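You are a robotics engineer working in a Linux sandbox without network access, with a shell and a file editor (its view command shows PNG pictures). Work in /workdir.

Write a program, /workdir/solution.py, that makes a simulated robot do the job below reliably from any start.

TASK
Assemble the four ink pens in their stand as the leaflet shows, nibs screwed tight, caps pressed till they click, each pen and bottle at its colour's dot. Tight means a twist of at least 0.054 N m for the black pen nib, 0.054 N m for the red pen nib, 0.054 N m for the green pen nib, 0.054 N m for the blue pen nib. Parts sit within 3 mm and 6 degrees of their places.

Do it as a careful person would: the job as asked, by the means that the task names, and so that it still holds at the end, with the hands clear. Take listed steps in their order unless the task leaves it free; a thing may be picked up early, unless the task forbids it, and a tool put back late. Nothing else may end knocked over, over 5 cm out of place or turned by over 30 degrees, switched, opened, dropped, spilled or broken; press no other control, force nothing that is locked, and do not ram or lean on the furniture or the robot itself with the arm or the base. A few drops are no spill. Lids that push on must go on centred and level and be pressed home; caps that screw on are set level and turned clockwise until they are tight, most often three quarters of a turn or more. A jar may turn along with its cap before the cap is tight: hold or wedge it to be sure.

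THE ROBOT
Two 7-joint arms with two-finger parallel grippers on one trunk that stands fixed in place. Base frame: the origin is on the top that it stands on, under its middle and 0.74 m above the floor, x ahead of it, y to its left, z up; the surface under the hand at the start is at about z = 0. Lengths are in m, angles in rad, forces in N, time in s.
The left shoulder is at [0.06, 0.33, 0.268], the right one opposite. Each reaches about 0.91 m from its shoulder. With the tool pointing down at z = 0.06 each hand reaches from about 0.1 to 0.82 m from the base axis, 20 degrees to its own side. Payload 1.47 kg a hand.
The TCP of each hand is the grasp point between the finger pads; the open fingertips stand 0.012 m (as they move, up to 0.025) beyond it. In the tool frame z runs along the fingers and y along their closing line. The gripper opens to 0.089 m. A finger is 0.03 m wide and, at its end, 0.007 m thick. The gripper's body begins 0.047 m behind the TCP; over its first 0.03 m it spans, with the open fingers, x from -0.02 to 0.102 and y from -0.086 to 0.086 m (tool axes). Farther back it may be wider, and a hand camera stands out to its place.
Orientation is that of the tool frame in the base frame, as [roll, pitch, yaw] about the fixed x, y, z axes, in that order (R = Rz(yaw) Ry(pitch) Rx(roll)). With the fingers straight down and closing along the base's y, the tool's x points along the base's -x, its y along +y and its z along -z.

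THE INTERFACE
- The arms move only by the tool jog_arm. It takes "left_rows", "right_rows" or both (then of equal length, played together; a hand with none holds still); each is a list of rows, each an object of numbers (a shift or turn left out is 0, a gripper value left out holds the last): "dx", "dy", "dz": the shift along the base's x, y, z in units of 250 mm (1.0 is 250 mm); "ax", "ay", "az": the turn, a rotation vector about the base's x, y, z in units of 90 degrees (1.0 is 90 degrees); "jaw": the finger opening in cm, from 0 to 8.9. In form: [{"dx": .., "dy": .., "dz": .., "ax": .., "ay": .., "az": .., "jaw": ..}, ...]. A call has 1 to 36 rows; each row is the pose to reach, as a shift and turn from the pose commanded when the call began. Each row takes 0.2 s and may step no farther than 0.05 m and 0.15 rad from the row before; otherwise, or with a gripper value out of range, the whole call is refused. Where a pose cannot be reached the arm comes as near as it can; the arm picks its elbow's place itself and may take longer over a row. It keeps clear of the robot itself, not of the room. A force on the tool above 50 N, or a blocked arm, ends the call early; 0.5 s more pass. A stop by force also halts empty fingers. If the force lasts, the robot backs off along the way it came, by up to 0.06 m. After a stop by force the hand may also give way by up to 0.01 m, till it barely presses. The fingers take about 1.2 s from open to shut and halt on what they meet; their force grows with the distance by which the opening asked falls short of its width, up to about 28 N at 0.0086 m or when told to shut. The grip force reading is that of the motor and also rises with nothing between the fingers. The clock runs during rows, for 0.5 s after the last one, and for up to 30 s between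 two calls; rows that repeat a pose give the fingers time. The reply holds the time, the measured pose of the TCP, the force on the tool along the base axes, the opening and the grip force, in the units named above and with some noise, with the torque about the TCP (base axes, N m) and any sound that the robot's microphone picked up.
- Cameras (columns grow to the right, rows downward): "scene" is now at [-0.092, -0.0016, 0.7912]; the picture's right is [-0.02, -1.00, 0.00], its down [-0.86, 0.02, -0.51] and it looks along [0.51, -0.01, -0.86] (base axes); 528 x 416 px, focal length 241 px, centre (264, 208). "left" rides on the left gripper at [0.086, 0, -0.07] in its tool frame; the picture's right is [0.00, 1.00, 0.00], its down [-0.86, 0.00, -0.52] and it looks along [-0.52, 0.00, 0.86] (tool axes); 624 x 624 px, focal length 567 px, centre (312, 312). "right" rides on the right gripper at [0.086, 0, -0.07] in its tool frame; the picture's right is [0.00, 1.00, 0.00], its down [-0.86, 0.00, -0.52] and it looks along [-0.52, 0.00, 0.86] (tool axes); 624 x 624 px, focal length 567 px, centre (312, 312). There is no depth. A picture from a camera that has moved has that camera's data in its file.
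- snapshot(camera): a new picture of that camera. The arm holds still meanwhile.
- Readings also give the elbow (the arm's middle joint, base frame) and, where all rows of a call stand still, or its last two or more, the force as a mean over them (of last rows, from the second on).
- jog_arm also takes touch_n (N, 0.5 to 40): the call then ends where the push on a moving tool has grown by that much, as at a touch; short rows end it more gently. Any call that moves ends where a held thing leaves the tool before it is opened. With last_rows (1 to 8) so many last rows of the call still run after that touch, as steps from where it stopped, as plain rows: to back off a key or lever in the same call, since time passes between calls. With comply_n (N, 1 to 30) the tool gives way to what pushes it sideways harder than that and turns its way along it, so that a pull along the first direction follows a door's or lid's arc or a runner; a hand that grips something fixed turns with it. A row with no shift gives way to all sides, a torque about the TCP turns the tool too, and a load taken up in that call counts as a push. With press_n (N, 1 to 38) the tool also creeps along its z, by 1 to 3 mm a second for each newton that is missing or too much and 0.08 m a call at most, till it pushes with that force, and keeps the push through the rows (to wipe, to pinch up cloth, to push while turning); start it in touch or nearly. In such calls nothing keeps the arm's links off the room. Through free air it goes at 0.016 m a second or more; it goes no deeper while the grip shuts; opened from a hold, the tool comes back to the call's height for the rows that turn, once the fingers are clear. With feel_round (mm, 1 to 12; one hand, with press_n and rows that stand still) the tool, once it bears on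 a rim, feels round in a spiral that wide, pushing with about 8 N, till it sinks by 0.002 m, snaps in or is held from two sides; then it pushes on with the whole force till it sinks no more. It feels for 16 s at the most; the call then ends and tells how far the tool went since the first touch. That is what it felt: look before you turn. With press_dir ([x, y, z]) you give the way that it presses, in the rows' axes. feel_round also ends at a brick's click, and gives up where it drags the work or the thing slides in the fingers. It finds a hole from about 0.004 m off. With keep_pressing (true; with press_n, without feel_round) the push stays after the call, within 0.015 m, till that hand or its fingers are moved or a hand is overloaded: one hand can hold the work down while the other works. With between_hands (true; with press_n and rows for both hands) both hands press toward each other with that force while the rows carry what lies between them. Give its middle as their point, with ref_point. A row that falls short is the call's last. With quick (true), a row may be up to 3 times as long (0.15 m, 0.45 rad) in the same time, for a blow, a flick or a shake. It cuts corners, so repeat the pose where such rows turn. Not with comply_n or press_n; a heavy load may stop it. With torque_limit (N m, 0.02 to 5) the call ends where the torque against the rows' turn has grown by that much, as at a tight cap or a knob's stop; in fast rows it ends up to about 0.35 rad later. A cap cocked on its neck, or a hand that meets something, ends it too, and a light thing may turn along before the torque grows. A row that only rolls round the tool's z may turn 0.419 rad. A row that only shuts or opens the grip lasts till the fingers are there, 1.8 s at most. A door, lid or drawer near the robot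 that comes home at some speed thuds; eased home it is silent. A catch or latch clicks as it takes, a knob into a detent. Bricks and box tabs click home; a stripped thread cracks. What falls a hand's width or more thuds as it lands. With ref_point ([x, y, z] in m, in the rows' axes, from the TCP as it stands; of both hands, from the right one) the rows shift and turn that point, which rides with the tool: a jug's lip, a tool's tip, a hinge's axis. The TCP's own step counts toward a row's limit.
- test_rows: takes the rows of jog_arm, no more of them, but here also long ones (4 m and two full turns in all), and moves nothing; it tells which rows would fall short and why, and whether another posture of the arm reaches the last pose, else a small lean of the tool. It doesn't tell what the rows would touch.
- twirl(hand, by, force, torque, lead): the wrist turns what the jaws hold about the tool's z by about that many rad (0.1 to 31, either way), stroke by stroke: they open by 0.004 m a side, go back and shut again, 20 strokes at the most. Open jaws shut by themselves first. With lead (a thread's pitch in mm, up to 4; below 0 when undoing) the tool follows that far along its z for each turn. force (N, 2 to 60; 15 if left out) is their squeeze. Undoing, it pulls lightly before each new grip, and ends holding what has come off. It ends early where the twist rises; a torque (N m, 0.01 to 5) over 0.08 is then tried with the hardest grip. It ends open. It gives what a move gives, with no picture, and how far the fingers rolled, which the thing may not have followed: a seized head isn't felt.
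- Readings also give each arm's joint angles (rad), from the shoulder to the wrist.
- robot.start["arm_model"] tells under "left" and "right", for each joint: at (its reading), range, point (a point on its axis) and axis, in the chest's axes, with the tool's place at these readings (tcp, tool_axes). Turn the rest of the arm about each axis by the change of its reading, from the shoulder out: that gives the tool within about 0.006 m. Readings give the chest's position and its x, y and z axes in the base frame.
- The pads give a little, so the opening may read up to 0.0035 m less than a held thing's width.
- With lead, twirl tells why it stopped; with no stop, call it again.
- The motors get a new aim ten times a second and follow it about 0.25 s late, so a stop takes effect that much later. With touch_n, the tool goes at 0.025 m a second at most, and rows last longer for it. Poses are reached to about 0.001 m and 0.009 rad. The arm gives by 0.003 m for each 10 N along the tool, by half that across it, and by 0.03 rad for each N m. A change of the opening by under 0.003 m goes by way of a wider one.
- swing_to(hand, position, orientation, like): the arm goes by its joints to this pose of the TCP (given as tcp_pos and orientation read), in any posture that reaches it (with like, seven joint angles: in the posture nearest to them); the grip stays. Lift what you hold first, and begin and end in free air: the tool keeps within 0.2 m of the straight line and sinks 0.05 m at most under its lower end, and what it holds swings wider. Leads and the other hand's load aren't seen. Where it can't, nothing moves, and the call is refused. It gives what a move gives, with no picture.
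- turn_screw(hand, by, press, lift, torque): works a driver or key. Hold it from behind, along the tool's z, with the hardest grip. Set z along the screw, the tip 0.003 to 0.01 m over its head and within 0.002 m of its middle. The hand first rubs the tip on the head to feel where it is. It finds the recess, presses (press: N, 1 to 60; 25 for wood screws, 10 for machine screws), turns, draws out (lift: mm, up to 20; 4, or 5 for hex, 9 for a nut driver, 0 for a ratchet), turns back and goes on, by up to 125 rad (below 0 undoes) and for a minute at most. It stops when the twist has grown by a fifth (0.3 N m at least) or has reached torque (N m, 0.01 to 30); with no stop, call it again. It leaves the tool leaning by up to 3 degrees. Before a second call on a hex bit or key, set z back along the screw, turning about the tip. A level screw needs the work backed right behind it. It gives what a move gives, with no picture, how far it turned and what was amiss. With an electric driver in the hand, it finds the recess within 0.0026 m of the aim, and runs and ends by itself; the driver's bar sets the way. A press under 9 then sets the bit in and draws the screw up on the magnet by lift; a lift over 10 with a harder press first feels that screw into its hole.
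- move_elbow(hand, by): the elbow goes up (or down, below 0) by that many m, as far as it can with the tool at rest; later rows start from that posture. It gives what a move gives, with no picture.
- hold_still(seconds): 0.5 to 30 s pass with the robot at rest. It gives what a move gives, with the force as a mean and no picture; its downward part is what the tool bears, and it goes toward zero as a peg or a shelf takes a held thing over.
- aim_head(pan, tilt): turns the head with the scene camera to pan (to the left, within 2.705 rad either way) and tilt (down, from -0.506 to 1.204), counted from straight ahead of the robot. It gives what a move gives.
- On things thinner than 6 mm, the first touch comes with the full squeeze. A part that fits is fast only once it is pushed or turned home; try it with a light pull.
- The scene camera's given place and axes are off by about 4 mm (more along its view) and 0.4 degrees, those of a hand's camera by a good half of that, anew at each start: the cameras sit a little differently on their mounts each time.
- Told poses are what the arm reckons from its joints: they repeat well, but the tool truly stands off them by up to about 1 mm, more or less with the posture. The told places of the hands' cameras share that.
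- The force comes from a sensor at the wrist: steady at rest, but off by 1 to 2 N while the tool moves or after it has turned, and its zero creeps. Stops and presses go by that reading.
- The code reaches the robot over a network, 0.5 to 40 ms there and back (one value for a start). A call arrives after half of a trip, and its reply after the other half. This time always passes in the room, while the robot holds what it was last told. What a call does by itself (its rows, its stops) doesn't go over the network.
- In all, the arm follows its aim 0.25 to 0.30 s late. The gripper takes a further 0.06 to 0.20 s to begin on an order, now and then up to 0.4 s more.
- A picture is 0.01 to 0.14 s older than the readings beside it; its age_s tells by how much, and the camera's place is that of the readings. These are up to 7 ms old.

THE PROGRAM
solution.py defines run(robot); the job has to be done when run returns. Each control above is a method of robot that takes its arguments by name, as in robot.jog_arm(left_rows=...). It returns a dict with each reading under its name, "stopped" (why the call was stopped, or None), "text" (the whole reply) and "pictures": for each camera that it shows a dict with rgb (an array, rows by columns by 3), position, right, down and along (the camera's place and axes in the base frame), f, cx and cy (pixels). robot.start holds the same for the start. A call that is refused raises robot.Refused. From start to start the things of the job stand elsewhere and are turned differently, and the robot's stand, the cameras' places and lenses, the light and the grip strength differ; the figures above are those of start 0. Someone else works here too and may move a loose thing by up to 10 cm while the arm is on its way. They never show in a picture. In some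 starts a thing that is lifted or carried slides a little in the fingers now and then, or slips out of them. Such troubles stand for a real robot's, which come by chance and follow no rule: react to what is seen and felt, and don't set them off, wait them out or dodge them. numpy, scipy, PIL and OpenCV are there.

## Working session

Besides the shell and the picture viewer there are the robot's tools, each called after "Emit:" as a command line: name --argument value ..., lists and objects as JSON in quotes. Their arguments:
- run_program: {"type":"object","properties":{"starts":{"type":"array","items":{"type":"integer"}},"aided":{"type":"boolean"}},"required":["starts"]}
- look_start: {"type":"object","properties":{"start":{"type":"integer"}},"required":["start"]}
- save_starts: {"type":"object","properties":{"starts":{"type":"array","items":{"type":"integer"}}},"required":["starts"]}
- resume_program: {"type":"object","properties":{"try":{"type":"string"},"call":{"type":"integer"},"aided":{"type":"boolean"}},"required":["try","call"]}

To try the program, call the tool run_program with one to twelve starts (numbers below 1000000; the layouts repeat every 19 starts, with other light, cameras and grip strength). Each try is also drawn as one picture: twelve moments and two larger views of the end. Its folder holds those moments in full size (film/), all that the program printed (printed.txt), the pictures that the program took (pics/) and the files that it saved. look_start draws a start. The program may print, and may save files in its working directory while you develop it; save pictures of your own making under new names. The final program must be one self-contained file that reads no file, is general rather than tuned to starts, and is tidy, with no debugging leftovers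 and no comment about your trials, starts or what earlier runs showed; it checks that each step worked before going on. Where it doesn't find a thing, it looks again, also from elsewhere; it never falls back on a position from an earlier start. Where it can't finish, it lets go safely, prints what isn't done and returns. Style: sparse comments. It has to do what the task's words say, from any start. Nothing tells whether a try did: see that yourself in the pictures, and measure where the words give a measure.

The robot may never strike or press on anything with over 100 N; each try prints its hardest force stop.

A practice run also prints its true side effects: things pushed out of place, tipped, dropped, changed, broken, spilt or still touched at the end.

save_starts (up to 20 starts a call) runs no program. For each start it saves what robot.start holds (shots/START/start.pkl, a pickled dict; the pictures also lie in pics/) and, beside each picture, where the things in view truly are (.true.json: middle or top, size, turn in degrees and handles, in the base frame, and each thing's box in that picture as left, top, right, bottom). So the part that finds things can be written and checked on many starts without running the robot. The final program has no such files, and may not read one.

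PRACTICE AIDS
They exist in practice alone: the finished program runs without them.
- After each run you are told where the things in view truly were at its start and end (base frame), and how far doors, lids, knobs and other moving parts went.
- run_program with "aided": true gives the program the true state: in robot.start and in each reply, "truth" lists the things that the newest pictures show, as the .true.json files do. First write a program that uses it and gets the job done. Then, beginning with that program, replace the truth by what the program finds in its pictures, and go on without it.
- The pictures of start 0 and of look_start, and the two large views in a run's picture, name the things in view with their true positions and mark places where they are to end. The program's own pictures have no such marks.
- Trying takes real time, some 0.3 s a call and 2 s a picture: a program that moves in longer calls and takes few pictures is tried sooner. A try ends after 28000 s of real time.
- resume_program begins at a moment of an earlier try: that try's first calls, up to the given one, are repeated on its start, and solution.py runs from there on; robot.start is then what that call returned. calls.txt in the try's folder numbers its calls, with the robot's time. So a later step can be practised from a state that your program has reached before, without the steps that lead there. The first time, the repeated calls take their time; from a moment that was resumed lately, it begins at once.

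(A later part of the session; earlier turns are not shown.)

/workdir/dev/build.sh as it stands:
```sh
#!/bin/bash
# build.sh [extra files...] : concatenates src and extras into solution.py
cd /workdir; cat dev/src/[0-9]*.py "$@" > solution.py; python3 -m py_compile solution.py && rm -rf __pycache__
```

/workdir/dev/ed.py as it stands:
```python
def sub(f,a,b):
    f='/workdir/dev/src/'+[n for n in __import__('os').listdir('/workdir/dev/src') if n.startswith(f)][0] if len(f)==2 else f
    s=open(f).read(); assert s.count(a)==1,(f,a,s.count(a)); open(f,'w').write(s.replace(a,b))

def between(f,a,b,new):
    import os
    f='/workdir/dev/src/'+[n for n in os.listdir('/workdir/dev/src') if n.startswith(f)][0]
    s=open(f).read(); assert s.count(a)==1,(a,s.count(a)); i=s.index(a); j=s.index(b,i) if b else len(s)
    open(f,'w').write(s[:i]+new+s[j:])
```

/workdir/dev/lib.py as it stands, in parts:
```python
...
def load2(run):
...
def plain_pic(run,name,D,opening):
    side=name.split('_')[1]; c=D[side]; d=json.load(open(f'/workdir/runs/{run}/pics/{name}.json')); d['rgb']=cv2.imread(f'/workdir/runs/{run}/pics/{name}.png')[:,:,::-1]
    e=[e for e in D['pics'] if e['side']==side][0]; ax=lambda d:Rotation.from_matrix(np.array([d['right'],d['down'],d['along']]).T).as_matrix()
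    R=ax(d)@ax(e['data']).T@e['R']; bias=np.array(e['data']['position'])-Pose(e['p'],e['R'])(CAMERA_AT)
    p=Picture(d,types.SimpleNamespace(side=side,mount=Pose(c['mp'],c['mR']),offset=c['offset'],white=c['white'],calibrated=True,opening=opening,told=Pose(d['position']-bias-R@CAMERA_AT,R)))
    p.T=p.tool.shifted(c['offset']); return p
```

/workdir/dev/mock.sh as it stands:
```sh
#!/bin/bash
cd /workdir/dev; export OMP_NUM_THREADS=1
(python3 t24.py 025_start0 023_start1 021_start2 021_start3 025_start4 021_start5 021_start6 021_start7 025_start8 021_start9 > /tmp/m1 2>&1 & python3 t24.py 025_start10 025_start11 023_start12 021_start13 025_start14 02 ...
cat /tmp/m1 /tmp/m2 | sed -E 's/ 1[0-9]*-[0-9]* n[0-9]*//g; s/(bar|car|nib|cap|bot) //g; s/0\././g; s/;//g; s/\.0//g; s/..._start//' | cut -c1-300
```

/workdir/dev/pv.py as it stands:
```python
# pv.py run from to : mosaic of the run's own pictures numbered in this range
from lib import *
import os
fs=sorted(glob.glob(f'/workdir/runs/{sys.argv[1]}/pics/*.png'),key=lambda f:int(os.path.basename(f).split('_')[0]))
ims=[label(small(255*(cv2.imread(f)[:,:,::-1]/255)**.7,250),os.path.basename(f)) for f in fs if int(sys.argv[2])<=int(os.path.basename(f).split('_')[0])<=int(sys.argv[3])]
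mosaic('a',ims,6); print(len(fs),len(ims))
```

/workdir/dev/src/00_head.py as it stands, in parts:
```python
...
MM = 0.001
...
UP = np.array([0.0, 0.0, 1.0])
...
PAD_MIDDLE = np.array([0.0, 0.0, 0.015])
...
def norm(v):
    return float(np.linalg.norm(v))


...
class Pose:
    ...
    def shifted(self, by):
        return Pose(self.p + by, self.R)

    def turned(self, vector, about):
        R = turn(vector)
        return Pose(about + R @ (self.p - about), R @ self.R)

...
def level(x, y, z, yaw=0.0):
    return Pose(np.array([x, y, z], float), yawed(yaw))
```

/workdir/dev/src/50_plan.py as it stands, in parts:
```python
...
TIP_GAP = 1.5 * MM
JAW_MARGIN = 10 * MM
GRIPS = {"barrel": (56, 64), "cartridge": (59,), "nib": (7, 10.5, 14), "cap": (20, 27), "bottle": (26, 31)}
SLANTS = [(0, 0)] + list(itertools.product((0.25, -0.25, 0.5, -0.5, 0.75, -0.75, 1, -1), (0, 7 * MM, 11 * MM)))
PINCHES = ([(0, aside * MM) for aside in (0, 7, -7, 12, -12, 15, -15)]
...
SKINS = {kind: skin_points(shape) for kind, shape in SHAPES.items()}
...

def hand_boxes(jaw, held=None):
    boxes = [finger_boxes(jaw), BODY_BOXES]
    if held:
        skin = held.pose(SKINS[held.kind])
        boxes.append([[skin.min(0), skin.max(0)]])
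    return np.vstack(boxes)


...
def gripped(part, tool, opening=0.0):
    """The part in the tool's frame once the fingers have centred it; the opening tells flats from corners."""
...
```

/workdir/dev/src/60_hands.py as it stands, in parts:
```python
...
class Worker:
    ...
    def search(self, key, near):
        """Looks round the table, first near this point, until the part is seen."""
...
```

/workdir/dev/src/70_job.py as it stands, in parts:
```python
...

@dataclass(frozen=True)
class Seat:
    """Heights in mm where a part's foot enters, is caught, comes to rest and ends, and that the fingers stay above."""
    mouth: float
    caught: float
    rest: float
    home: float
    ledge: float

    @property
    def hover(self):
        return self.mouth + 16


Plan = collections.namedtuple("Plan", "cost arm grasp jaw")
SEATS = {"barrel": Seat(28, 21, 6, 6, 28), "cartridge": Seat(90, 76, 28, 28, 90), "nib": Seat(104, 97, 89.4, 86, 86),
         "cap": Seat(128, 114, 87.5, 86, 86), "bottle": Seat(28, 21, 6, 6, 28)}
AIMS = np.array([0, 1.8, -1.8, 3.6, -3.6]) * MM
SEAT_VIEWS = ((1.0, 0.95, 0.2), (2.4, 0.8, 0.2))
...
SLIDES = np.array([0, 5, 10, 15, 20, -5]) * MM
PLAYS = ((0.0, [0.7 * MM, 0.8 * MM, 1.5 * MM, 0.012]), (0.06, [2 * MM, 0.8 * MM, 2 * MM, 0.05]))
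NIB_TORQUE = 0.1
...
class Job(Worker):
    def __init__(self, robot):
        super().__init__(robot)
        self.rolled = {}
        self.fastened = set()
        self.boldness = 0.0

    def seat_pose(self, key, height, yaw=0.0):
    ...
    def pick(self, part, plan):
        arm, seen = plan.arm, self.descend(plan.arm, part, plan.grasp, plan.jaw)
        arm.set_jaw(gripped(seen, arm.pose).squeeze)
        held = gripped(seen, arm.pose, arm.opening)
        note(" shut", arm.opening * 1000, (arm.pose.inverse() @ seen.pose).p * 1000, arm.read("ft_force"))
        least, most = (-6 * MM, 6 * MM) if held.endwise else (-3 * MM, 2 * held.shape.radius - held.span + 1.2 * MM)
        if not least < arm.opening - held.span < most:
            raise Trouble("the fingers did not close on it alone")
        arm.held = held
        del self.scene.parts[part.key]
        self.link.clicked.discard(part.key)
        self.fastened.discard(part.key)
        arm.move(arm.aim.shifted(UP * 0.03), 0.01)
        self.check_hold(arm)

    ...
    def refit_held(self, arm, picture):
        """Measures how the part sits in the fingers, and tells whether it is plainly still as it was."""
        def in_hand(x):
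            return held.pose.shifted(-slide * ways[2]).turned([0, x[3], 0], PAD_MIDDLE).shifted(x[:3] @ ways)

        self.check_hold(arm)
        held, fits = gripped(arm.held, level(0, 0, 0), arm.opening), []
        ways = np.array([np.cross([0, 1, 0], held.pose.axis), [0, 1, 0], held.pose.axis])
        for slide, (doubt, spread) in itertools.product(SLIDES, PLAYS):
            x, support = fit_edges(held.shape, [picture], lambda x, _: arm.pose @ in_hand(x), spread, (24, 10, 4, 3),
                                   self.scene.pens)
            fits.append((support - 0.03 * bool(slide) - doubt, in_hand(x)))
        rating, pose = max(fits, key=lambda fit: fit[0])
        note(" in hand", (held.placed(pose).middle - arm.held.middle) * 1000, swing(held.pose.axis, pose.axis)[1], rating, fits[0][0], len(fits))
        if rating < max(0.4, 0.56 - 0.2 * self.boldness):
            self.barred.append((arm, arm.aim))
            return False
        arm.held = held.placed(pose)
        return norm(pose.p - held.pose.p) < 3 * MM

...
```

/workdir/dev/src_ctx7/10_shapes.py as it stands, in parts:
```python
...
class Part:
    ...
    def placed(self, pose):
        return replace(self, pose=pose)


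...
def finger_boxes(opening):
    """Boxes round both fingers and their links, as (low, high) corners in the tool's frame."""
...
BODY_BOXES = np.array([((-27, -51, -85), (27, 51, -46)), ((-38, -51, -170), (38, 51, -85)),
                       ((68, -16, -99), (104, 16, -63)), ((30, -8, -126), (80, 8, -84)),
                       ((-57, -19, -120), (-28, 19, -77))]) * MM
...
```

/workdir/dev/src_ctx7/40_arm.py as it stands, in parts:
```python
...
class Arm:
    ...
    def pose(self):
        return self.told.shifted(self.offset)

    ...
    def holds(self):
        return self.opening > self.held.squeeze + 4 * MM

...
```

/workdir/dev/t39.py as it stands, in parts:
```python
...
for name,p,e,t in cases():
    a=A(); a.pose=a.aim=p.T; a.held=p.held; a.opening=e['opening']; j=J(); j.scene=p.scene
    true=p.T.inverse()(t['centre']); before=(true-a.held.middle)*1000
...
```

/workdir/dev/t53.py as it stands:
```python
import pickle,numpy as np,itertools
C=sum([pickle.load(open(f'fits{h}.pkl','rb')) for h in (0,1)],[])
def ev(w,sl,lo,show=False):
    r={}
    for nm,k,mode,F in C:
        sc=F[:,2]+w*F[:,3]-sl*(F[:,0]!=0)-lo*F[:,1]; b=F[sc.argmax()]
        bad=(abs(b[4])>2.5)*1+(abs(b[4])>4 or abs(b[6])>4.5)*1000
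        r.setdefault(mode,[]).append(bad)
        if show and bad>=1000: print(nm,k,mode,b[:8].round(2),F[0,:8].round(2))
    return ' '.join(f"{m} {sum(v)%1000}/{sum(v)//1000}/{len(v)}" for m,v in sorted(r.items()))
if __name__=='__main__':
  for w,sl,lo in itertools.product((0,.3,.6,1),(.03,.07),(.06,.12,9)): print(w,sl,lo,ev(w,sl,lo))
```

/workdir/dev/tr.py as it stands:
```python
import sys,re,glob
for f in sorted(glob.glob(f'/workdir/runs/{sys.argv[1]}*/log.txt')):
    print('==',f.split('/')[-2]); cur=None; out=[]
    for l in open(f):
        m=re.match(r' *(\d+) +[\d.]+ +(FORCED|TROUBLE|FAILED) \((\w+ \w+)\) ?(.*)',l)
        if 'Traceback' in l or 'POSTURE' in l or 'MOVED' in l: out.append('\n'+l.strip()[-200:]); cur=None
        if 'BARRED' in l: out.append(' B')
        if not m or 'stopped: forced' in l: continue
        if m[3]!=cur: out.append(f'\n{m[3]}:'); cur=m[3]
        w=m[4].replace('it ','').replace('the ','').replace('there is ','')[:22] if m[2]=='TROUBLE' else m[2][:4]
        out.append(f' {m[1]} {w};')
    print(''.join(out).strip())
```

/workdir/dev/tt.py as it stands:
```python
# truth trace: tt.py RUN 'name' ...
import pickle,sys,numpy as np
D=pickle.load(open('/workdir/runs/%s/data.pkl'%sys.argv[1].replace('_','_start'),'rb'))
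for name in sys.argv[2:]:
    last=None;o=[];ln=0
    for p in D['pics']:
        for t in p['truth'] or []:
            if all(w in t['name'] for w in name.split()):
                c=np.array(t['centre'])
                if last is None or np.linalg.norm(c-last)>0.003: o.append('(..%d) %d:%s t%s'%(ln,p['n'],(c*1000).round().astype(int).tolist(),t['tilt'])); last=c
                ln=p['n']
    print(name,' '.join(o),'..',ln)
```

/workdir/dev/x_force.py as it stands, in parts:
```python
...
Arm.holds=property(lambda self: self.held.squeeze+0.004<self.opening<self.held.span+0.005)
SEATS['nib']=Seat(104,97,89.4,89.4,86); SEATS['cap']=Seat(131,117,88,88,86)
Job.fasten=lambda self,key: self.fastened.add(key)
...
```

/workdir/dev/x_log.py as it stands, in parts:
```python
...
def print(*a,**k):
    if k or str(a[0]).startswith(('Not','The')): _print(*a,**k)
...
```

```bash
cd /workdir/dev; python3 -c "
from t53 import *
for sl,lo in itertools.product((.06,.08,.1),(.08,.1)): print(sl,lo,ev(0,sl,lo))"; cat > e.py <<'E'
from ed import *
sub('70','(0.06, [2 * MM','(0.09, [2 * MM')
sub('70','support - 0.03 * bool(slide) - doubt','support - 0.07 * bool(slide) - doubt')
sub('70','''        held, fits = gripped(arm.held, level(0, 0, 0), arm.opening), []''','''        held, fits = gripped(self.as_taken, level(0, 0, 0), arm.opening), []''')
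sub('70','''        arm.held = held.placed(pose)
        return norm(pose.p - held.pose.p) < 3 * MM''','''        before, arm.held = arm.held, held.placed(pose)
        return norm(pose.p - before.pose.p) < 3 * MM''')
sub('70','''        arm.held = held
''','''        arm.held = self.as_taken = held
''')
sub('70','''        self.fastened = set()
''','''        self.fastened = set()
        self.as_taken = None
''')
E
python3 e.py; sed -i 's/j=J(); j.scene=p.scene/j=J(); j.scene=p.scene; j.as_taken=p.held/' t39.py; grep -n "held" t24.py | head; grep -n jog ../runs/027_start102/calls.txt | tail -1; ls ../runs/027_start102/pics/*.png | tail -26 | xargs -n1 basename | tr '\n' ' '
```

```text
0.06 0.08 real 5/1/652 slide 0/0/328 tilt 6/1/316
0.06 0.1 real 4/1/652 slide 0/0/328 tilt 7/2/316
0.08 0.08 real 4/0/652 slide 1/0/328 tilt 6/1/316
0.08 0.1 real 4/0/652 slide 0/0/328 tilt 7/2/316
0.1 0.08 real 4/0/652 slide 1/1/328 tilt 6/1/316
0.1 0.1 real 4/0/652 slide 1/1/328 tilt 7/2/316
8:    way=route(arm,goal,obstacles,self.wall_gap,jaw or arm.opening); b=hand_boxes(jaw or arm.opening,arm.held)
18:    setj(arm,tool,arm.chain.solve(tool,arm.joints)); arm.held=gripped(p,tool); job.scene.parts.pop(p.key,None); arm.link.readings[arm.side+'_opening']=p.shape.width
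20:        w=job.seatings(arm,arm.held)
22:        t=w[0][1]; job.go(arm,t.shifted(UP*((SEATS[p.kind].mouth+16)*MM-(t@arm.held.pose).p[2]))); return t
23:    t=job.within_reach(seat); arm.held=None
633:633 1176.8 s jog_arm
551_right.png 559_right.png 565_left.png 567_left.png 573_right.png 583_right.png 589_right.png 596_right.png 601_right.png 606_right.png 612_left.png 622_left.png 627_left.png 633_left.png 640_left.png 653_right.png 655_right.png 657_right.png 659_right.png 661_right.png 663_right.png 667_right.png 678_right.png 683_right.png 688_left.png 690_left.png 
```

```bash
cd /workdir/dev; python3 pv.py 027_start102 596 690
```

```text
135 19
```

View /workdir/pics/a.png

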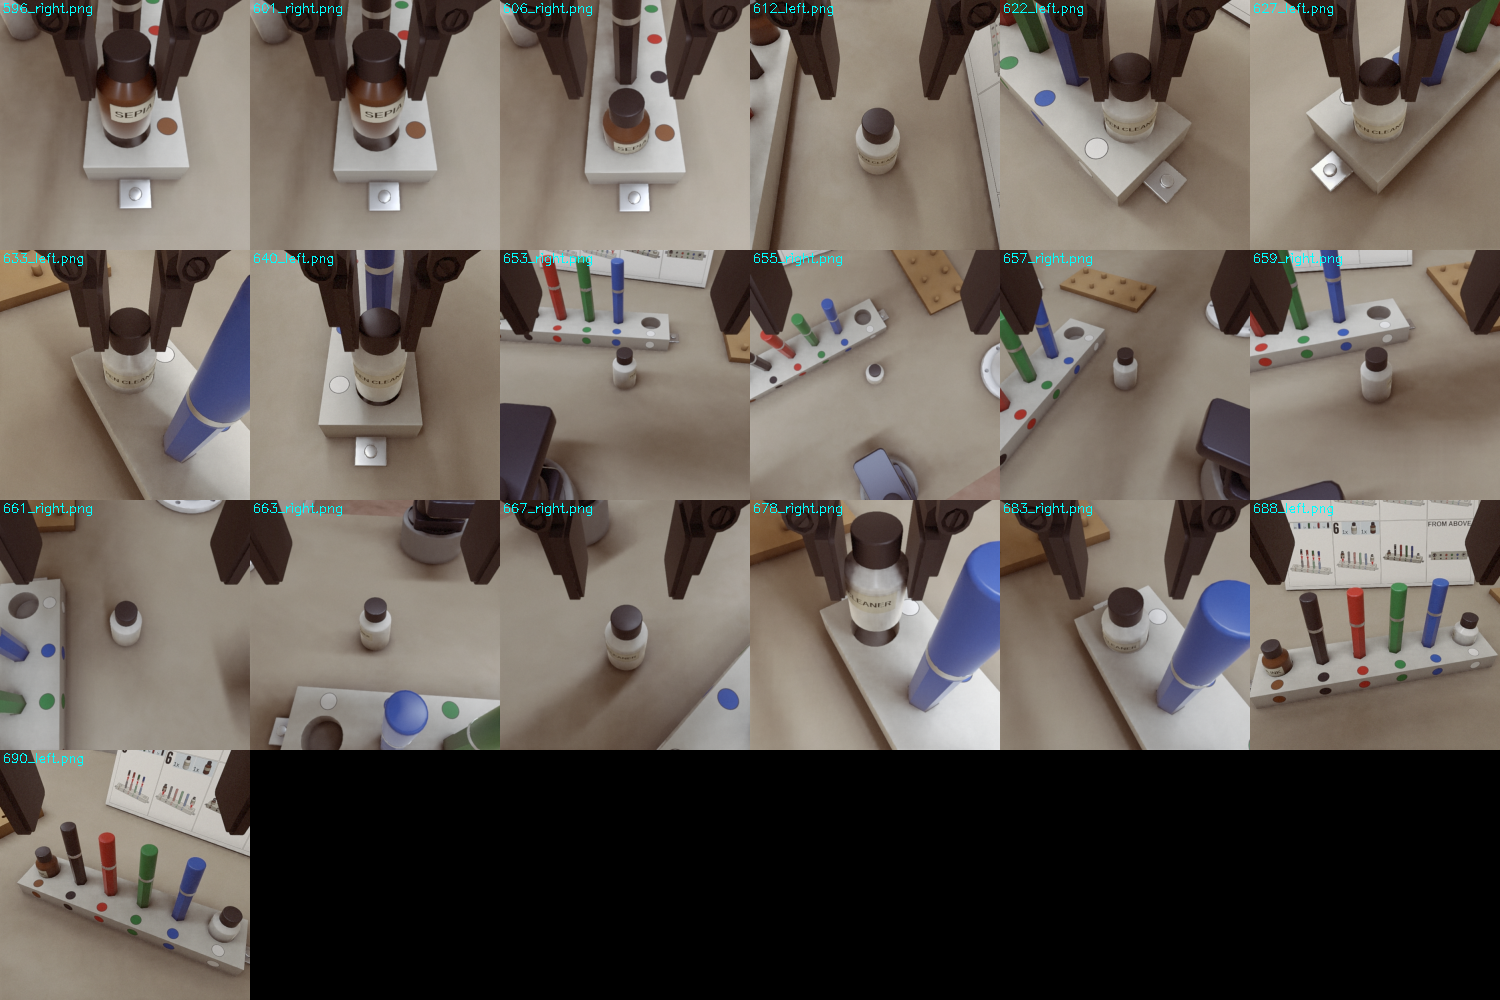

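```bash
cd /workdir/dev; cat > e.py <<'E'
from ed import *
between('70','@dataclass(frozen=True)\nclass Seat','AIMS =','''@dataclass(frozen=True)
class Seat:
    """Heights in mm where a part's foot hovers, enters, is caught, rests and ends, and that the fingers stay above."""
    hover: float
    mouth: float
    caught: float
    rest: float
    home: float
    ledge: float


Plan = collections.namedtuple("Plan", "cost arm grasp jaw")
SEATS = {"barrel": Seat(44, 28, 21, 6, 6, 28),
         "cartridge": Seat(106, 90, 76, 28, 28, 90),
         "nib": Seat(120, 104, 97, 89.4, 86, 86),
         "cap": Seat(144, 128, 114, 87.5, 86, 86),
         "bottle": Seat(60, 28, 21, 6, 6, 28)}
''')
sub('70','''held.pose.shifted(-slide * ways[2])''','''held.pose.shifted(-(slide + to_neck) * ways[2])''')
sub('70','''            return held.pose.shifted(-(slide + to_neck) * ways[2]).turned([0, x[3], 0], PAD_MIDDLE).shifted(x[:3] @ ways)''',
'''            slid = held.pose.shifted(-(slide + to_neck) * ways[2])
            return slid.turned([0, x[3], 0], PAD_MIDDLE).shifted(x[:3] @ ways)''')
sub('70','''        for slide, (doubt, spread) in''','''        to_neck = NECK_SLIDE * (arm.opening < held.span - 5 * MM)
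        for slide, (doubt, spread) in''')
sub('50','''JAW_MARGIN = 10 * MM
''','''JAW_MARGIN = 10 * MM
NECK_SLIDE = 22 * MM
''')
sub('50','''def hand_boxes(jaw, held=None):
    boxes = [finger_boxes(jaw), BODY_BOXES]
    if held:
        skin = held.pose(SKINS[held.kind])
''','''def hand_boxes(jaw, held=None):
    """Boxes round the hand and what it holds. A bottle may slide down until the fingers catch its neck."""
    boxes = [finger_boxes(jaw), BODY_BOXES]
    if held:
        skin = held.pose(np.vstack([SKINS[held.kind], -UP * NECK_SLIDE * (held.kind == "bottle")]))
''')
E
python3 e.py; sed -i "s/Seat(104,/Seat(120,104,/; s/Seat(131,/Seat(147,131,/" x_force.py; sed -i 's/(SEATS\[p.kind\].mouth+16)/SEATS[p.kind].hover/' t24.py; cat > q.py <<'E'
from lib import *
import lib
lib.note=lambda *a: print(*a)
D,E,get=load2('028_start102')
n=[n for n,e in E.items() if e['held'] and e['held'][0]==('bottle','white')][0]; p0=get(n); print(p0.held.pose.p,p0.held.pose.axis)
class A: pass
class J(Job):
    def __init__(s): s.barred=[]; s.boldness=1
    def check_hold(s,a): pass
for k in (622,627,633,640):
    p=plain_pic('027_start102',f'{k}_left',D,.0225); print(p.T.axis)
    a=A(); a.pose=a.aim=p.T; a.held=p0.held; a.opening=.0225; j=J(); j.scene=p0.scene; j.as_taken=p0.held; j.refit_held(a,p)
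E
python3 q.py; ./mock.sh | tail -22 | cut -c1-200
```

```text
[ 0.   -0.    0.05] [-0.  0. -1.]
[-0.  0. -1.]
 in hand [-2.61 -0.22 29.03] -0.09196236637669071 0.7126003241539002 0.4889463782310486 12
[-0.01  0.   -1.  ]
 in hand [-0.05 -0.33 32.05] 0.0018735377660858198 0.6225591826438903 0.5645882487297058 12
[-0. -0. -1.]
 in hand [-0.69 -0.28 32.73] -0.0017918433928903047 0.6541705656051635 0.5500751733779907 12
[-0.    0.02 -1.  ]
 in hand [ 0.35 -0.56 31.63] 0.0013416512176331686 0.8781032490730285 0.7239199876785278 12
0 l l l.3 l.3 l.2 l.2 l l r r r r.3 NOPLAN r r r r l maxT .1
1 l l l l l l l l r r r.2 r.5 r.3 r r r r l maxT .2
2 l l l.2 l.2 l.3 l.2 l l r r r r.5 r.2 r r r r l maxT .2
3 l l l.3 l l l l l r r r.2 r.5 r.5 r r r r l maxT .2
4 l.3 l l.5 l.2 l.3 l.5 l l.2 r r.3 r.5 r.5 r.5 r.3 r.3 r r r.5 maxT .2
5 l l l.3 l.2 l l.2 l l r r r r1 r.3 r r r r.3 l maxT .2
6 l l l.2 l l l l l r r.3 r.3 r.2 r.9 r.3 r r1 r l maxT .2
7 l l l l l l l l r r r r r.5 r r r1 r l maxT .2
8 l l l.3 l l.3 l.3 l l r1 r.3 r.3 r.5 r.3 r r r r l maxT .2
9 l l l.3 l.2 B l l l l r r r.9 r.3 r.2 r r r r r maxT .2
10 l l l.2 l.3 l l.3 l l NOPLAN r r.2 r.5 r.9 NOPLAN r r r l maxT .2
11 l l l.3 l.2 B l l l l r r r NOPLAN r r r r r r maxT .2
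12 l l l l l l l l r r r r.3 r.3 r r r r r maxT .2
13 l l l l l l l l r r r.2 NOPLAN r.3 r r1 r r l maxT .2
14 l l l l l l l l r r r1.4 99-135 n29 r.5 r.3 r r r r r maxT .2
15 l l l.2 l.3 l l.2 l l r1 r r.2 r.3 r.5 r.2 r r r l maxT .2
16 l l l.5 l.2 l.3 l.5 l l r r r.2 r.5 r.8 r.3 r r r l maxT .2
17 l l l l l l l l r1 r r r.5 r.3 r r r r l maxT .2
18 l l l l.3 l r l l.3 r r r r r r r r r r maxT .2
```

```bash
cd /workdir/dev; cat > e.py <<'E'
from ed import *
sub('50','NECK_SLIDE = 22 * MM','NECK_SLIDE = 28 * MM')
sub('50','"bottle": (26, 31)','"bottle": (20, 26, 31)')
sub('70','Seat(60, 28','Seat(70, 28')
E
python3 e.py; grep -h "true in hand" ../runs/0{21,23,25,26,28}_*/log.txt | python3 -c "
import sys,re,numpy as np
v=np.array([[float(x) for x in re.search(r'\[(.*)\]',l).group(1).split()] for l in sys.stdin]); n=np.linalg.norm(v,axis=1); print(len(v)); print(v[n>3.5].round(0).tolist())"; ./build.sh dev/x_log.py dev/x_force.py
```

```text
720
[[0.0, -1.0, 3.0], [2.0, 0.0, -3.0], [-19.0, 2.0, 8.0], [-16.0, 0.0, 6.0], [-13.0, -0.0, 4.0], [-18.0, 1.0, 6.0], [5.0, -1.0, 0.0], [26.0, 2.0, 1.0], [9.0, -1.0, 24.0], [16.0, 2.0, 17.0], [16.0, 2.0, 18.0], [29.0, 1.0, 14.0], [28.0, -0.0, 15.0], [29.0, -1.0, 15.0], [28.0, -0.0, 15.0], [3.0, -1.0, -7.0], [3.0, -0.0, -7.0], [3.0, -0.0, -7.0], [2.0, -1.0, -8.0], [3.0, 0.0, -8.0], [3.0, -1.0, -8.0], [3.0, -0.0, -8.0], [4.0, 0.0, -8.0], [4.0, -0.0, -9.0], [2.0, -1.0, -5.0], [-0.0, -0.0, 29.0], [0.0, -1.0, 29.0], [-2.0, -1.0, 16.0], [3.0, -1.0, -7.0], [3.0, -1.0, -9.0], [4.0, -0.0, -9.0], [4.0, -0.0, -10.0], [11.0, -13.0, 78.0], [4.0, -0.0, -8.0], [4.0, -1.0, -7.0], [3.0, 0.0, -8.0], [3.0, 0.0, -7.0], [3.0, 0.0, -7.0], [1.0, 0.0, -4.0], [1.0, -0.0, -5.0], [2.0, -1.0, -5.0], [2.0, 0.0, -6.0], [3.0, -0.0, -2.0], [1.0, 1.0, 4.0], [-0.0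, 0.0, 12.0], [1.0, -0.0, 8.0]]
```

Emit:
run_program --starts '[38,42,46,48,49,52,54,55,56]' --aided true

```text
start 38: the program ran to its end; ended at 1570 s after 1055 calls; force stops 0; side effects: none; picture: runs/029_start38/film.png
truly, at the start (base frame, m): black pen barrel middle [0.33, 0.325, 0.048], turned -106.0 degrees; black ink cartridge middle [0.266, 0.29, 0.044], turned -106.0 degrees; red pen barrel middle [0.38, 0.31, 0.048], turned -106.0 degrees; red ink cartridge middle [0.216, 0.305, 0.044], turned -106.0 degrees; green pen barrel middle [0.231, 0.354, 0.048], turned -106.0 degrees; green ink cartridge middle [0.366, 0.26, 0.044], turned -106.0 degrees; blue pen barrel middle [0.281, 0.34, 0.048], turned -106.0 degrees; blue ink cartridge middle [0.316, 0.275, 0.044], turned -106.0 degrees; sepia ink bottle middle [0.355, -0.149, 0.032], turned 148.0 degrees; pen cleaner bottle middle [0.398, 0.048, 0.032], turned 14.0 degrees; black pen nib middle [0.505, -0.3, 0.033], turned -33.0 degrees; black pen cap middle [0.291, -0.314, 0.01], turned 82.0 degrees; red pen nib middle [0.449, -0.266, 0.033], turned -98.0 degrees; red pen cap middle [0.414, -0.35, 0.024], turned 29.0 degrees; green pen nib middle [0.364, -0.288, 0.033], turned -177.0 degrees; green pen cap middle [0.344, -0.398, 0.024], turned -158.0 degrees
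truly, at the end (base frame, m): black pen barrel middle [0.306, 0.098, 0.048], turned 150.0 degrees; red pen barrel middle [0.306, 0.046, 0.048], turned -150.0 degrees; green pen barrel middle [0.306, -0.006, 0.048], turned -150.0 degrees; blue pen barrel middle [0.306, -0.058, 0.048], turned -90.0 degrees; sepia ink bottle middle [0.306, 0.156, 0.038], turned -115.0 degrees; pen cleaner bottle middle [0.306, -0.116, 0.038], turned -135.0 degrees; black pen nib middle [0.306, 0.098, 0.11], turned 145.0 degrees; black pen cap middle [0.295, -0.593, 0.01], turned -80.0 degrees; red pen cap middle [0.306, 0.046, 0.114], turned 150.0 degrees; green pen cap middle [0.306, -0.006, 0.114], turned 10.0 degrees; blue pen cap middle [0.306, -0.058, 0.114], turned -141.0 degrees; barrel holder middle [0.298, 0.307, 0.013], turned -106.0 degrees; nib holder middle [0.42, -0.288, 0.011], turned -98.0 degrees
Not done: black cap

start 42: the program ran to its end; ended at 862 s after 583 calls; force stops 0; side effects: none; picture: runs/029_start42/film.png
truly, at the start (base frame, m): black pen barrel middle [0.265, 0.253, 0.048], turned -119.0 degrees; black ink cartridge middle [0.195, 0.232, 0.044], turned -119.0 degrees; red pen barrel middle [0.311, 0.228, 0.048], turned -119.0 degrees; red ink cartridge middle [0.149, 0.257, 0.044], turned -119.0 degrees; green pen barrel middle [0.174, 0.303, 0.048], turned -119.0 degrees; green ink cartridge middle [0.286, 0.182, 0.044], turned -119.0 degrees; blue pen barrel middle [0.22, 0.278, 0.048], turned -119.0 degrees; blue ink cartridge middle [0.24, 0.207, 0.044], turned -119.0 degrees; sepia ink bottle middle [0.294, -0.193, 0.032], turned -46.0 degrees; pen cleaner bottle middle [0.299, -0.031, 0.032], turned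 -94.0 degrees; black pen nib middle [0.37, -0.358, 0.021], turned -11.0 degrees; red pen nib middle [0.261, -0.383, 0.033], turned 31.0 degrees; red pen cap middle [0.199, -0.421, 0.036], turned -90.0 degrees; green pen nib middle [0.189, -0.323, 0.021], turned 176.0 degrees; green pen cap middle [0.251, -0.467, 0.024], turned -74.0 degrees; blue pen nib middle [0.161, -0.353, 0.033], turned 169.0 degrees
truly, at the end (base frame, m): black pen barrel middle [0.206, -0.002, 0.048], turned -90.0 degrees; red pen barrel middle [0.206, -0.054, 0.048], turned -150.0 degrees; green pen barrel middle [0.206, -0.106, 0.048], turned -150.0 degrees; green ink cartridge middle [0.206, -0.106, 0.066], turned -91.0 degrees; blue pen barrel middle [0.206, -0.158, 0.048], turned -150.0 degrees; blue ink cartridge middle [0.206, -0.158, 0.066], turned -11.0 degrees; sepia ink bottle middle [0.206, 0.056, 0.038], turned 93.0 degrees; pen cleaner bottle middle [0.206, -0.216, 0.038], turned -52.0 degrees; black pen nib middle [0.206, -0.002, 0.11], turned -172.0 degrees; black pen cap middle [0.206, -0.002, 0.114], turned 124.0 degrees; red pen nib middle [0.206, -0.054, 0.11], turned 164.0 degrees; red pen cap middle [0.206, -0.054, 0.114], turned 40.0 degrees; green pen nib middle [0.206, -0.106, 0.11], turned -124.0 degrees; green pen cap middle [0.206, -0.106, 0.114], turned -33.0 degrees; blue pen nib middle [0.206, -0.158, 0.11], turned -97.0 degrees; blue pen cap middle [0.206, -0.158, 0.114], turned 14.0 degrees
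The pens are assembled and the bottles are in place.

start 46: the program ran to its end; ended at 877 s after 611 calls; force stops 0; side effects: none; picture: runs/029_start46/film.png
truly, at the start (base frame, m): black pen barrel middle [0.325, 0.405, 0.048], turned -100.0 degrees; red pen barrel middle [0.376, 0.395, 0.048], turned -100.0 degrees; green pen barrel middle [0.222, 0.423, 0.048], turned -100.0 degrees; green ink cartridge middle [0.366, 0.344, 0.044], turned -100.0 degrees; blue pen barrel middle [0.273, 0.414, 0.048], turned -100.0 degrees; sepia ink bottle middle [0.398, -0.137, 0.032], turned 31.0 degrees; pen cleaner bottle middle [0.407, 0.048, 0.032], turned -59.0 degrees; black pen nib middle [0.368, -0.277, 0.008], turned -68.0 degrees; black pen cap middle [0.267, -0.376, 0.024], turned -108.0 degrees; red pen cap middle [0.311, -0.409, 0.024], turned -173.0 degrees; green pen cap middle [0.352, -0.39, 0.024], turned 140.0 degrees; blue pen cap middle [0.498, -0.344, 0.024], turned 148.0 degrees; leaflet middle [0.616, -0.011, 0.133], turned -100.0 degrees; barrel holder middle [0.294, 0.384, 0.013], turned -100.0 degrees; nib holder middle [0.239, -0.272, 0.011], turned -84.0 degrees
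truly, at the end (base frame, m): black pen barrel middle [0.306, 0.098, 0.048], turned -150.0 degrees; red pen barrel middle [0.306, 0.046, 0.048], turned -150.0 degrees; green pen barrel middle [0.306, -0.006, 0.048], turned 90.0 degrees; blue pen barrel middle [0.306, -0.058, 0.048], turned -90.0 degrees; sepia ink bottle middle [0.306, 0.156, 0.038], turned -168.0 degrees; pen cleaner bottle middle [0.306, -0.116, 0.038], turned -55.0 degrees; black pen cap middle [0.306, 0.098, 0.114], turned -153.0 degrees; red pen cap middle [0.306, 0.046, 0.114], turned -140.0 degrees; green pen cap middle [0.306, -0.006, 0.114], turned 155.0 degrees; blue pen cap middle [0.306, -0.058, 0.114], turned -33.0 degrees; barrel holder middle [0.296, 0.383, 0.013], turned -100.0 degrees; nib holder middle [0.239, -0.272, 0.011], turned -84.0 degrees
The pens are assembled and the bottles are in place.

start 48: the program ran to its end; ended at 1050 s after 715 calls; force stops 0; side effects: none; picture: runs/029_start48/film.png
truly, at the start (base frame, m): black pen barrel middle [0.323, 0.275, 0.048], turned -87.0 degrees; red pen barrel middle [0.375, 0.278, 0.048], turned -87.0 degrees; green pen barrel middle [0.219, 0.27, 0.048], turned -87.0 degrees; blue pen barrel middle [0.271, 0.272, 0.048], turned -87.0 degrees; sepia ink bottle middle [0.385, -0.301, 0.032], turned 2.0 degrees; pen cleaner bottle middle [0.403, 0.054, 0.032], turned -119.0 degrees; black pen cap middle [0.194, -0.474, 0.01], turned -52.0 degrees; red pen nib middle [0.301, -0.394, 0.033], turned -111.0 degrees; red pen cap middle [0.288, -0.48, 0.01], turned 3.0 degrees; green pen nib middle [0.262, -0.396, 0.033], turned -1.0 degrees; green pen cap middle [0.326, -0.51, 0.024], turned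 -32.0 degrees; blue pen cap middle [0.358, -0.438, 0.036], turned 13.0 degrees; leaflet middle [0.605, -0.162, 0.133], turned -85.0 degrees; barrel holder middle [0.299, 0.248, 0.013], turned -87.0 degrees; nib holder middle [0.311, -0.404, 0.011], turned -86.0 degrees
truly, at the end (base frame, m): black pen barrel middle [0.306, -0.002, 0.048], turned -90.0 degrees; red pen barrel middle [0.306, -0.054, 0.048], turned -150.0 degrees; green pen barrel middle [0.306, -0.106, 0.048], turned -150.0 degrees; blue pen barrel middle [0.306, -0.158, 0.048], turned -150.0 degrees; sepia ink bottle middle [0.306, 0.056, 0.038], turned -179.0 degrees; pen cleaner bottle middle [0.306, -0.217, 0.038], turned -117.0 degrees; black pen cap middle [0.306, -0.002, 0.114], turned 85.0 degrees; red pen cap middle [0.306, -0.054, 0.114], turned 152.0 degrees; green pen cap middle [0.306, -0.106, 0.114], turned 166.0 degrees; blue pen cap middle [0.306, -0.158, 0.114], turned 44.0 degrees; barrel holder middle [0.298, 0.248, 0.013], turned -87.0 degrees; nib holder middle [0.311, -0.404, 0.011], turned -86.0 degrees
The pens are assembled and the bottles are in place.

start 49: the program ran to its end; ended at 1096 s after 771 calls; force stops 0; side effects: none; picture: runs/029_start49/film.png
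truly, at the start (base frame, m): black pen barrel middle [0.242, 0.195, 0.048], turned -78.0 degrees; red pen barrel middle [0.293, 0.205, 0.048], turned -78.0 degrees; green pen barrel middle [0.14, 0.173, 0.048], turned -78.0 degrees; blue pen barrel middle [0.191, 0.184, 0.048], turned -78.0 degrees; sepia ink bottle middle [0.406, -0.298, 0.032], turned 118.0 degrees; pen cleaner bottle middle [0.394, -0.153, 0.032], turned 84.0 degrees; black pen cap middle [0.306, -0.587, 0.024], turned 128.0 degrees; red pen cap middle [0.322, -0.54, 0.036], turned 162.0 degrees; green pen cap middle [0.349, -0.494, 0.036], turned -90.0 degrees; blue pen cap middle [0.387, -0.515, 0.036], turned -44.0 degrees; leaflet middle [0.57, -0.225, 0.133], turned -92.0 degrees; nib holder middle [0.325, -0.495, 0.011], turned -90.0 degrees; barrel holder middle [0.222, 0.164, 0.013], turned -78.0 degrees
truly, at the end (base frame, m): black pen barrel middle [0.306, -0.102, 0.048], turned -90.0 degrees; red pen barrel middle [0.306, -0.154, 0.048], turned 150.0 degrees; red ink cartridge middle [0.306, -0.154, 0.066], turned -177.0 degrees; green pen barrel middle [0.306, -0.206, 0.048], turned 89.0 degrees; green ink cartridge middle [0.306, -0.206, 0.066], turned 145.0 degrees; blue pen barrel middle [0.306, -0.258, 0.048], turned -30.0 degrees; blue ink cartridge middle [0.306, -0.258, 0.066], turned -167.0 degrees; sepia ink bottle middle [0.306, -0.044, 0.038], turned -61.0 degrees; pen cleaner bottle middle [0.306, -0.316, 0.038], turned -59.0 degrees; black pen cap middle [0.306, -0.102, 0.114], turned -171.0 degrees; red pen cap middle [0.306, -0.154, 0.114], turned -50.0 degrees; green pen cap middle [0.306, -0.206, 0.114], turned 59.0 degrees; blue pen cap middle [0.306,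 -0.258, 0.114], turned 76.0 degrees; nib holder middle [0.325, -0.495, 0.011], turned -90.0 degrees; barrel holder middle [0.222, 0.164, 0.013], turned -78.0 degrees
The pens are assembled and the bottles are in place.

start 52: the simulator could not run this start; take another

start 54: the program ran to its end; ended at 1785 s after 1243 calls; force stops 0; side effects: none; picture: runs/029_start54/film.png
truly, at the start (base frame, m): black pen barrel middle [0.285, 0.405, 0.048], turned -78.0 degrees; red pen barrel middle [0.336, 0.415, 0.048], turned -78.0 degrees; green pen barrel middle [0.183, 0.383, 0.048], turned -78.0 degrees; blue pen barrel middle [0.234, 0.394, 0.048], turned -78.0 degrees; sepia ink bottle middle [0.35, -0.097, 0.032], turned -144.0 degrees; pen cleaner bottle middle [0.333, 0.152, 0.032], turned -96.0 degrees; black pen cap middle [0.157, -0.321, 0.024], turned -97.0 degrees; red pen cap middle [0.282, -0.358, 0.024], turned 166.0 degrees; green pen cap middle [0.301, -0.321, 0.036], turned -90.0 degrees; blue pen cap middle [0.391, -0.397, 0.024], turned -71.0 degrees; nib holder middle [0.275, -0.295, 0.011], turned -90.0 degrees; leaflet middle [0.557, 0.079, 0.133], turned -102.0 degrees; barrel holder middle [0.265, 0.374, 0.013], turned -78.0 degrees
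truly, at the end (base frame, m): black pen barrel middle [0.256, 0.098, 0.048], turned -150.0 degrees; red pen barrel middle [0.256, 0.046, 0.048], turned -150.0 degrees; green pen barrel middle [0.256, -0.006, 0.048], turned -90.0 degrees; blue pen barrel middle [0.256, -0.058, 0.048], turned -150.0 degrees; sepia ink bottle middle [0.256, 0.156, 0.038], turned -111.0 degrees; pen cleaner bottle middle [0.256, -0.116, 0.038], turned -36.0 degrees; black pen cap middle [0.256, 0.098, 0.114], turned -20.0 degrees; red pen nib middle [0.256, 0.046, 0.11], turned -71.0 degrees; red pen cap middle [0.026, -0.07, 0.01], turned 147.0 degrees; green pen cap middle [0.256, -0.006, 0.114], turned 1.0 degrees; blue pen cap middle [0.256, -0.058, 0.114], turned -123.0 degrees; barrel holder middle [0.265, 0.374, 0.013], turned -78.0 degrees; nib holder middle [0.275, -0.295, 0.011], turned -90.0 degrees
Not done: green cartridge, green nib, red cap, green cap

start 55: the program ran to its end; ended at 928 s after 647 calls; force stops 0; side effects: none; picture: runs/029_start55/film.png
truly, at the start (base frame, m): black pen barrel middle [0.371, 0.473, 0.048], turned -115.0 degrees; red pen barrel middle [0.418, 0.451, 0.048], turned -115.0 degrees; green ink cartridge middle [0.396, 0.404, 0.044], turned -115.0 degrees; blue pen barrel middle [0.323, 0.495, 0.048], turned -115.0 degrees; blue ink cartridge middle [0.349, 0.426, 0.044], turned -115.0 degrees; sepia ink bottle middle [0.462, -0.056, 0.032], turned -81.0 degrees; pen cleaner bottle middle [0.403, 0.222, 0.032], turned 76.0 degrees; black pen nib middle [0.425, -0.11, 0.008], turned 158.0 degrees; black pen cap middle [0.244, -0.276, 0.024], turned 29.0 degrees; red pen nib middle [0.368, -0.127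, 0.021], turned -20.0 degrees; red pen cap middle [0.327, -0.224, 0.036], turned 175.0 degrees; green pen nib middle [0.317, -0.154, 0.033], turned -124.0 degrees; green pen cap middle [0.351, -0.269, 0.024], turned 176.0 degrees; blue pen nib middle [0.164, -0.195, 0.021], turned 153.0 degrees; blue pen cap middle [0.44, -0.257, 0.024], turned -137.0 degrees; barrel holder middle [0.336, 0.46, 0.013], turned -115.0 degrees
truly, at the end (base frame, m): black pen barrel middle [0.306, 0.198, 0.048], turned 150.0 degrees; red pen barrel middle [0.306, 0.146, 0.048], turned 150.0 degrees; green pen barrel middle [0.306, 0.094, 0.048], turned -150.0 degrees; blue pen barrel middle [0.306, 0.042, 0.048], turned -150.0 degrees; sepia ink bottle middle [0.306, 0.257, 0.038], turned -156.0 degrees; pen cleaner bottle middle [0.306, -0.017, 0.038], turned 74.0 degrees; black pen cap middle [0.306, 0.198, 0.114], turned 119.0 degrees; red pen cap middle [0.306, 0.146, 0.114], turned -101.0 degrees; green pen cap middle [0.306, 0.094, 0.114], turned 171.0 degrees; blue pen cap middle [0.306, 0.042, 0.114], turned -3.0 degrees; barrel holder middle [0.336, 0.46, 0.013], turned -115.0 degrees; nib holder middle [0.325, -0.195, 0.011], turned -90.0 degrees
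The pens are assembled and the bottles are in place.

start 56: the program ran to its end; ended at 999 s after 676 calls; force stops 0; side effects: none; picture: runs/029_start56/film.png
truly, at the start (base frame, m): black pen barrel middle [0.236, 0.093, 0.048], turned -59.0 degrees; red pen barrel middle [0.28, 0.12, 0.048], turned -59.0 degrees; green pen barrel middle [0.147, 0.039, 0.048], turned -59.0 degrees; blue pen barrel middle [0.191, 0.066, 0.048], turned -59.0 degrees; sepia ink bottle middle [0.417, -0.467, 0.032], turned -19.0 degrees; pen cleaner bottle middle [0.388, -0.152, 0.032], turned 41.0 degrees; black pen nib middle [0.383, -0.601, 0.033], turned 100.0 degrees; black pen cap middle [0.23, -0.682, 0.024], turned 53.0 degrees; red pen nib middle [0.35, -0.585, 0.033], turned -130.0 degrees; red pen cap middle [0.282, -0.674, 0.024], turned -41.0 degrees; green pen nib middle [0.276, -0.527, 0.021], turned 159.0 degrees; green pen cap middle [0.315, -0.715, 0.024], turned -71.0 degrees; blue pen nib middle [0.165, -0.558, 0.021], turned -62.0 degrees; blue pen cap middle [0.415, -0.681, 0.024], turned -62.0 degrees; leaflet middle [0.584, -0.168, 0.133], turned -85.0 degrees; barrel holder middle [0.227, 0.057, 0.013], turned -59.0 degrees
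truly, at the end (base frame, m): black pen barrel middle [0.306, -0.202, 0.048], turned 90.0 degrees; red pen barrel middle [0.306, -0.254, 0.048], turned -90.0 degrees; green pen barrel middle [0.306, -0.306, 0.048], turned -150.0 degrees; blue pen barrel middle [0.306, -0.358, 0.048], turned 30.0 degrees; blue ink cartridge middle [0.306, -0.358, 0.066], turned -46.0 degrees; sepia ink bottle middle [0.306, -0.144, 0.038], turned -56.0 degrees; black pen cap middle [0.306, -0.202, 0.114], turned 104.0 degrees; red pen cap middle [0.307, -0.254, 0.114], turned 143.0 degrees; green pen cap middle [0.306, -0.306, 0.114], turned 104.0 degrees; blue pen cap middle [0.306, -0.358, 0.114], turned 116.0 degrees; nib holder middle [0.325, -0.595, 0.011], turned -90.0 degrees; barrel holder middle [0.227, 0.057, 0.013], turned -59.0 degrees
The pens are assembled and the bottles are in place.
```

```bash
cd /workdir/dev; python3 tr.py 029 | cut -c1-260 | grep -v "^[a-z]* [a-z]*: [0-9]* [a-z]* arm was stopped: *;$"; grep -c FORCED ../runs/029_*/log.txt; python3 tt.py 029_56 'cleaner' | tail -2
```

```text
== 029_start38
barrel black: 60 FORC; B 91 does not go in as was ;
barrel red: 141 FORC; B
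cartridge black: 231 FORC; B
cartridge green: 297 FORC; B 333 does not go in as was ; B
cartridge blue: 381 FORC; B
nib black: 425 is no longer where was; 448 FORC; B 482 does not go in as was ; B
nib red: 528 FORC; B
cap black: 632 FORC; B B B 720 is nowhere in sight;
cap red: 731 FORC; B
cap blue: 793 FORC; B B
cap black: 947 is nowhere in sight; 947 FAIL;
bottle sepia: 963 FORC; B
bottle white: 1008 FORC; B
== 029_start42
barrel blue: 123 FORC; 123 slipped out of fingers;
cartridge blue: 203 FORC; B
nib black: 254 FORC; B 288 does not go in as was ;
cap black: 405 FORC; B
cap blue: 498 FORC; B
== 029_start46
barrel green: 94 FORC; B
cartridge black: 165 FORC; B
cartridge red: 209 FORC; B
cartridge green: 252 FORC; B
282  387.3   MOVED barrel holder [0.294, 0.384, 0.013] [0.297, 0.383, 0.013] -100.000 -100.000
nib black: 330 FORC; B
nib red: 382 FORC; B
cap red: 497 FORC; 497 slipped out of fingers;
== 029_start48
barrel black: 58 FORC; B
barrel blue: 152 FORC; B 186 does not go in as was ;
nib black: 327 does not go in as was ;
nib green: 396 FORC; B
nib blue: 440 FORC; B
cap black: 497 FORC; B
cap red: 558 does not go in as was ;
cap blue: 622 FORC; B
== 029_start49
barrel black: 61 FORC; B
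barrel green: 115 FORC; B 146 does not go in as was ; B
cartridge red: 239 FORC; B
cartridge green: 293 FORC; B 365 does not go in as was ; 390 fingers did not close ;
nib black: 468 FORC; B
nib red: 492 FORC; B
nib blue: 570 does not go in as was ;
bottle white: 729 FORC; B
== 029_start52
barrel red: 77 FORC; B
barrel blue: 149 FORC; B
cartridge black: 202 FORC; B
nib black: 308 FORC; B 340 does not go in as was ; B B B B B B B B B B B B B B B B B B B B B B B B B B B B B B B B B B B B B B B B 373 is not in its seat; B B B B B B B B B B B B B B B B B B B B B B B B B B B B B B B B B B B B B B B B B B B B B B B B B B B B B
nib red: 373 is nowhere in sight; B B B B B B B B B B B B B B B B B B B B B B B B B B B B B B B B B B B B B B B B B B B B B B B B B B B B B B B B B B B B B B B B B B B B B B B B B B B B B B B B B B B B B B B B B B B B B B B B B B B B B B B B B B B B B B B B B 
nib green: 373 is nowhere in sight; B B B B B B B B B
nib blue: 373 right arm has no clear; B B B B B B B B B B B B B B B B B B B B B B B B B B B B B B B B B B B B B B B B B B B B B B B B B B B B B B B B B B B B B B B B B B B B B B B B B B B B B B B B B B B B B B B B B B B B B B B B B B B B B B B B B B B B B B B 
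cartridge black: 373 AUDIT is not in its se;
barrel black: 373 AUDIT is not in its se; B B B B B B B B B B B B B B B B B B B B B B B B B B B B B B B B B B B B B B B B
cartridge red: 373 AUDIT is not in its se;
barrel red: 373 AUDIT is not in its se; B B B B B B B B B B B B B B B B B B B B B B B B B B B B B B B B B B B B B B B B
cartridge green: 373 AUDIT is not in its se;
barrel green: 373 AUDIT is not in its se; B B B B B B B B B B B B B B B B B B B B B B B B B B B B B B B B B B B B B B B B
cartridge blue: 373 AUDIT is not in its se;
barrel blue: 373 AUDIT is not in its se; B B B B B B B B B B B B B B B B B B B B B B B B B B B B B B B B B B B B B B B B B B B B B B B B B B B B B B B B B B B B B B B B B B B B B B B B B B B B B B B B B B B B B B B B B B B B B B B B B B B B B B B B B B B B B B
barrel black: 373 is nowhere in sight; 373 FAIL; B B B B B B B B B B B B B B B B B B B B B B B B B B B B B B B B B B B B B B B B B B B B B B B B B B B B B B B B B B B B B B B B B B B B B B B B B B B B B B B B B B B B B B B B B B B B B B B B B B B B B B B B B B
== 029_start54
barrel green: 100 FORC; B B 134 does not go in as was ;
nib black: 309 FORC; B
nib red: 357 FORC; B
cap red: 472 FORC; B B B B B B B B B B 500 left arm fell short; B B B B B B B B B 534 swing_to was refused: ; B B B B B B B B B 568 swing_to was refused: ; B B B B B B B B B B 617 swing_to was refused: ;
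cap green: 627 FORC; B 650 hand met something on ; 668 is no longer where was; 696 does not go in as was ;
cap blue: 751 FORC; B
cap green: 802 AUDIT sits too high or;
nib green: 806 AUDIT is not in its se;
cartridge green: 810 AUDIT is not in its se; B 897 is nowhere in sight; 897 FAIL; B B B B B B B B B
cap red: 932 left arm fell short; B B B B B B B B B 966 swing_to was refused: ; B B B B B B B B B B 1007 swing_to was refused: ; B B B B B B B B B 1042 left arm fell short; B B B B B B B B B 1081 right arm cannot get d; 1082 FAIL;
bottle sepia: 1103 FORC; B B
== 029_start55
barrel green: 96 FORC; B
barrel blue: 139 FORC; B
cartridge black: 194 FORC; 194 slipped out of fingers;
cartridge blue: 249 FORC; B
nib black: 311 FORC; B
nib green: 349 FORC; B
nib blue: 393 FORC; B
bottle sepia: 529 fingers did not close ; 553 FORC; B 586 does not go in as was ;
== 029_start56
barrel black: 57 FORC; B 88 does not go in as was ;
barrel red: 135 FORC; B
barrel blue: 205 FORC; B
cartridge blue: 338 FORC; B
nib red: 418 FORC; B
nib green: 466 FORC; B
bottle sepia: 610 FORC; B
../runs/029_start38/log.txt:12
../runs/029_start42/log.txt:5
../runs/029_start46/log.txt:7
../runs/029_start48/log.txt:6
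../runs/029_start49/log.txt:7
../runs/029_start52/log.txt:4
../runs/029_start54/log.txt:7
../runs/029_start55/log.txt:8
../runs/029_start56/log.txt:7
cleaner (..0) 3:[388, -152, 32] t0 (..649) 661:[306, -416, 102] t0 (..661) 666:[306, -416, 38] t0 .. 675
```

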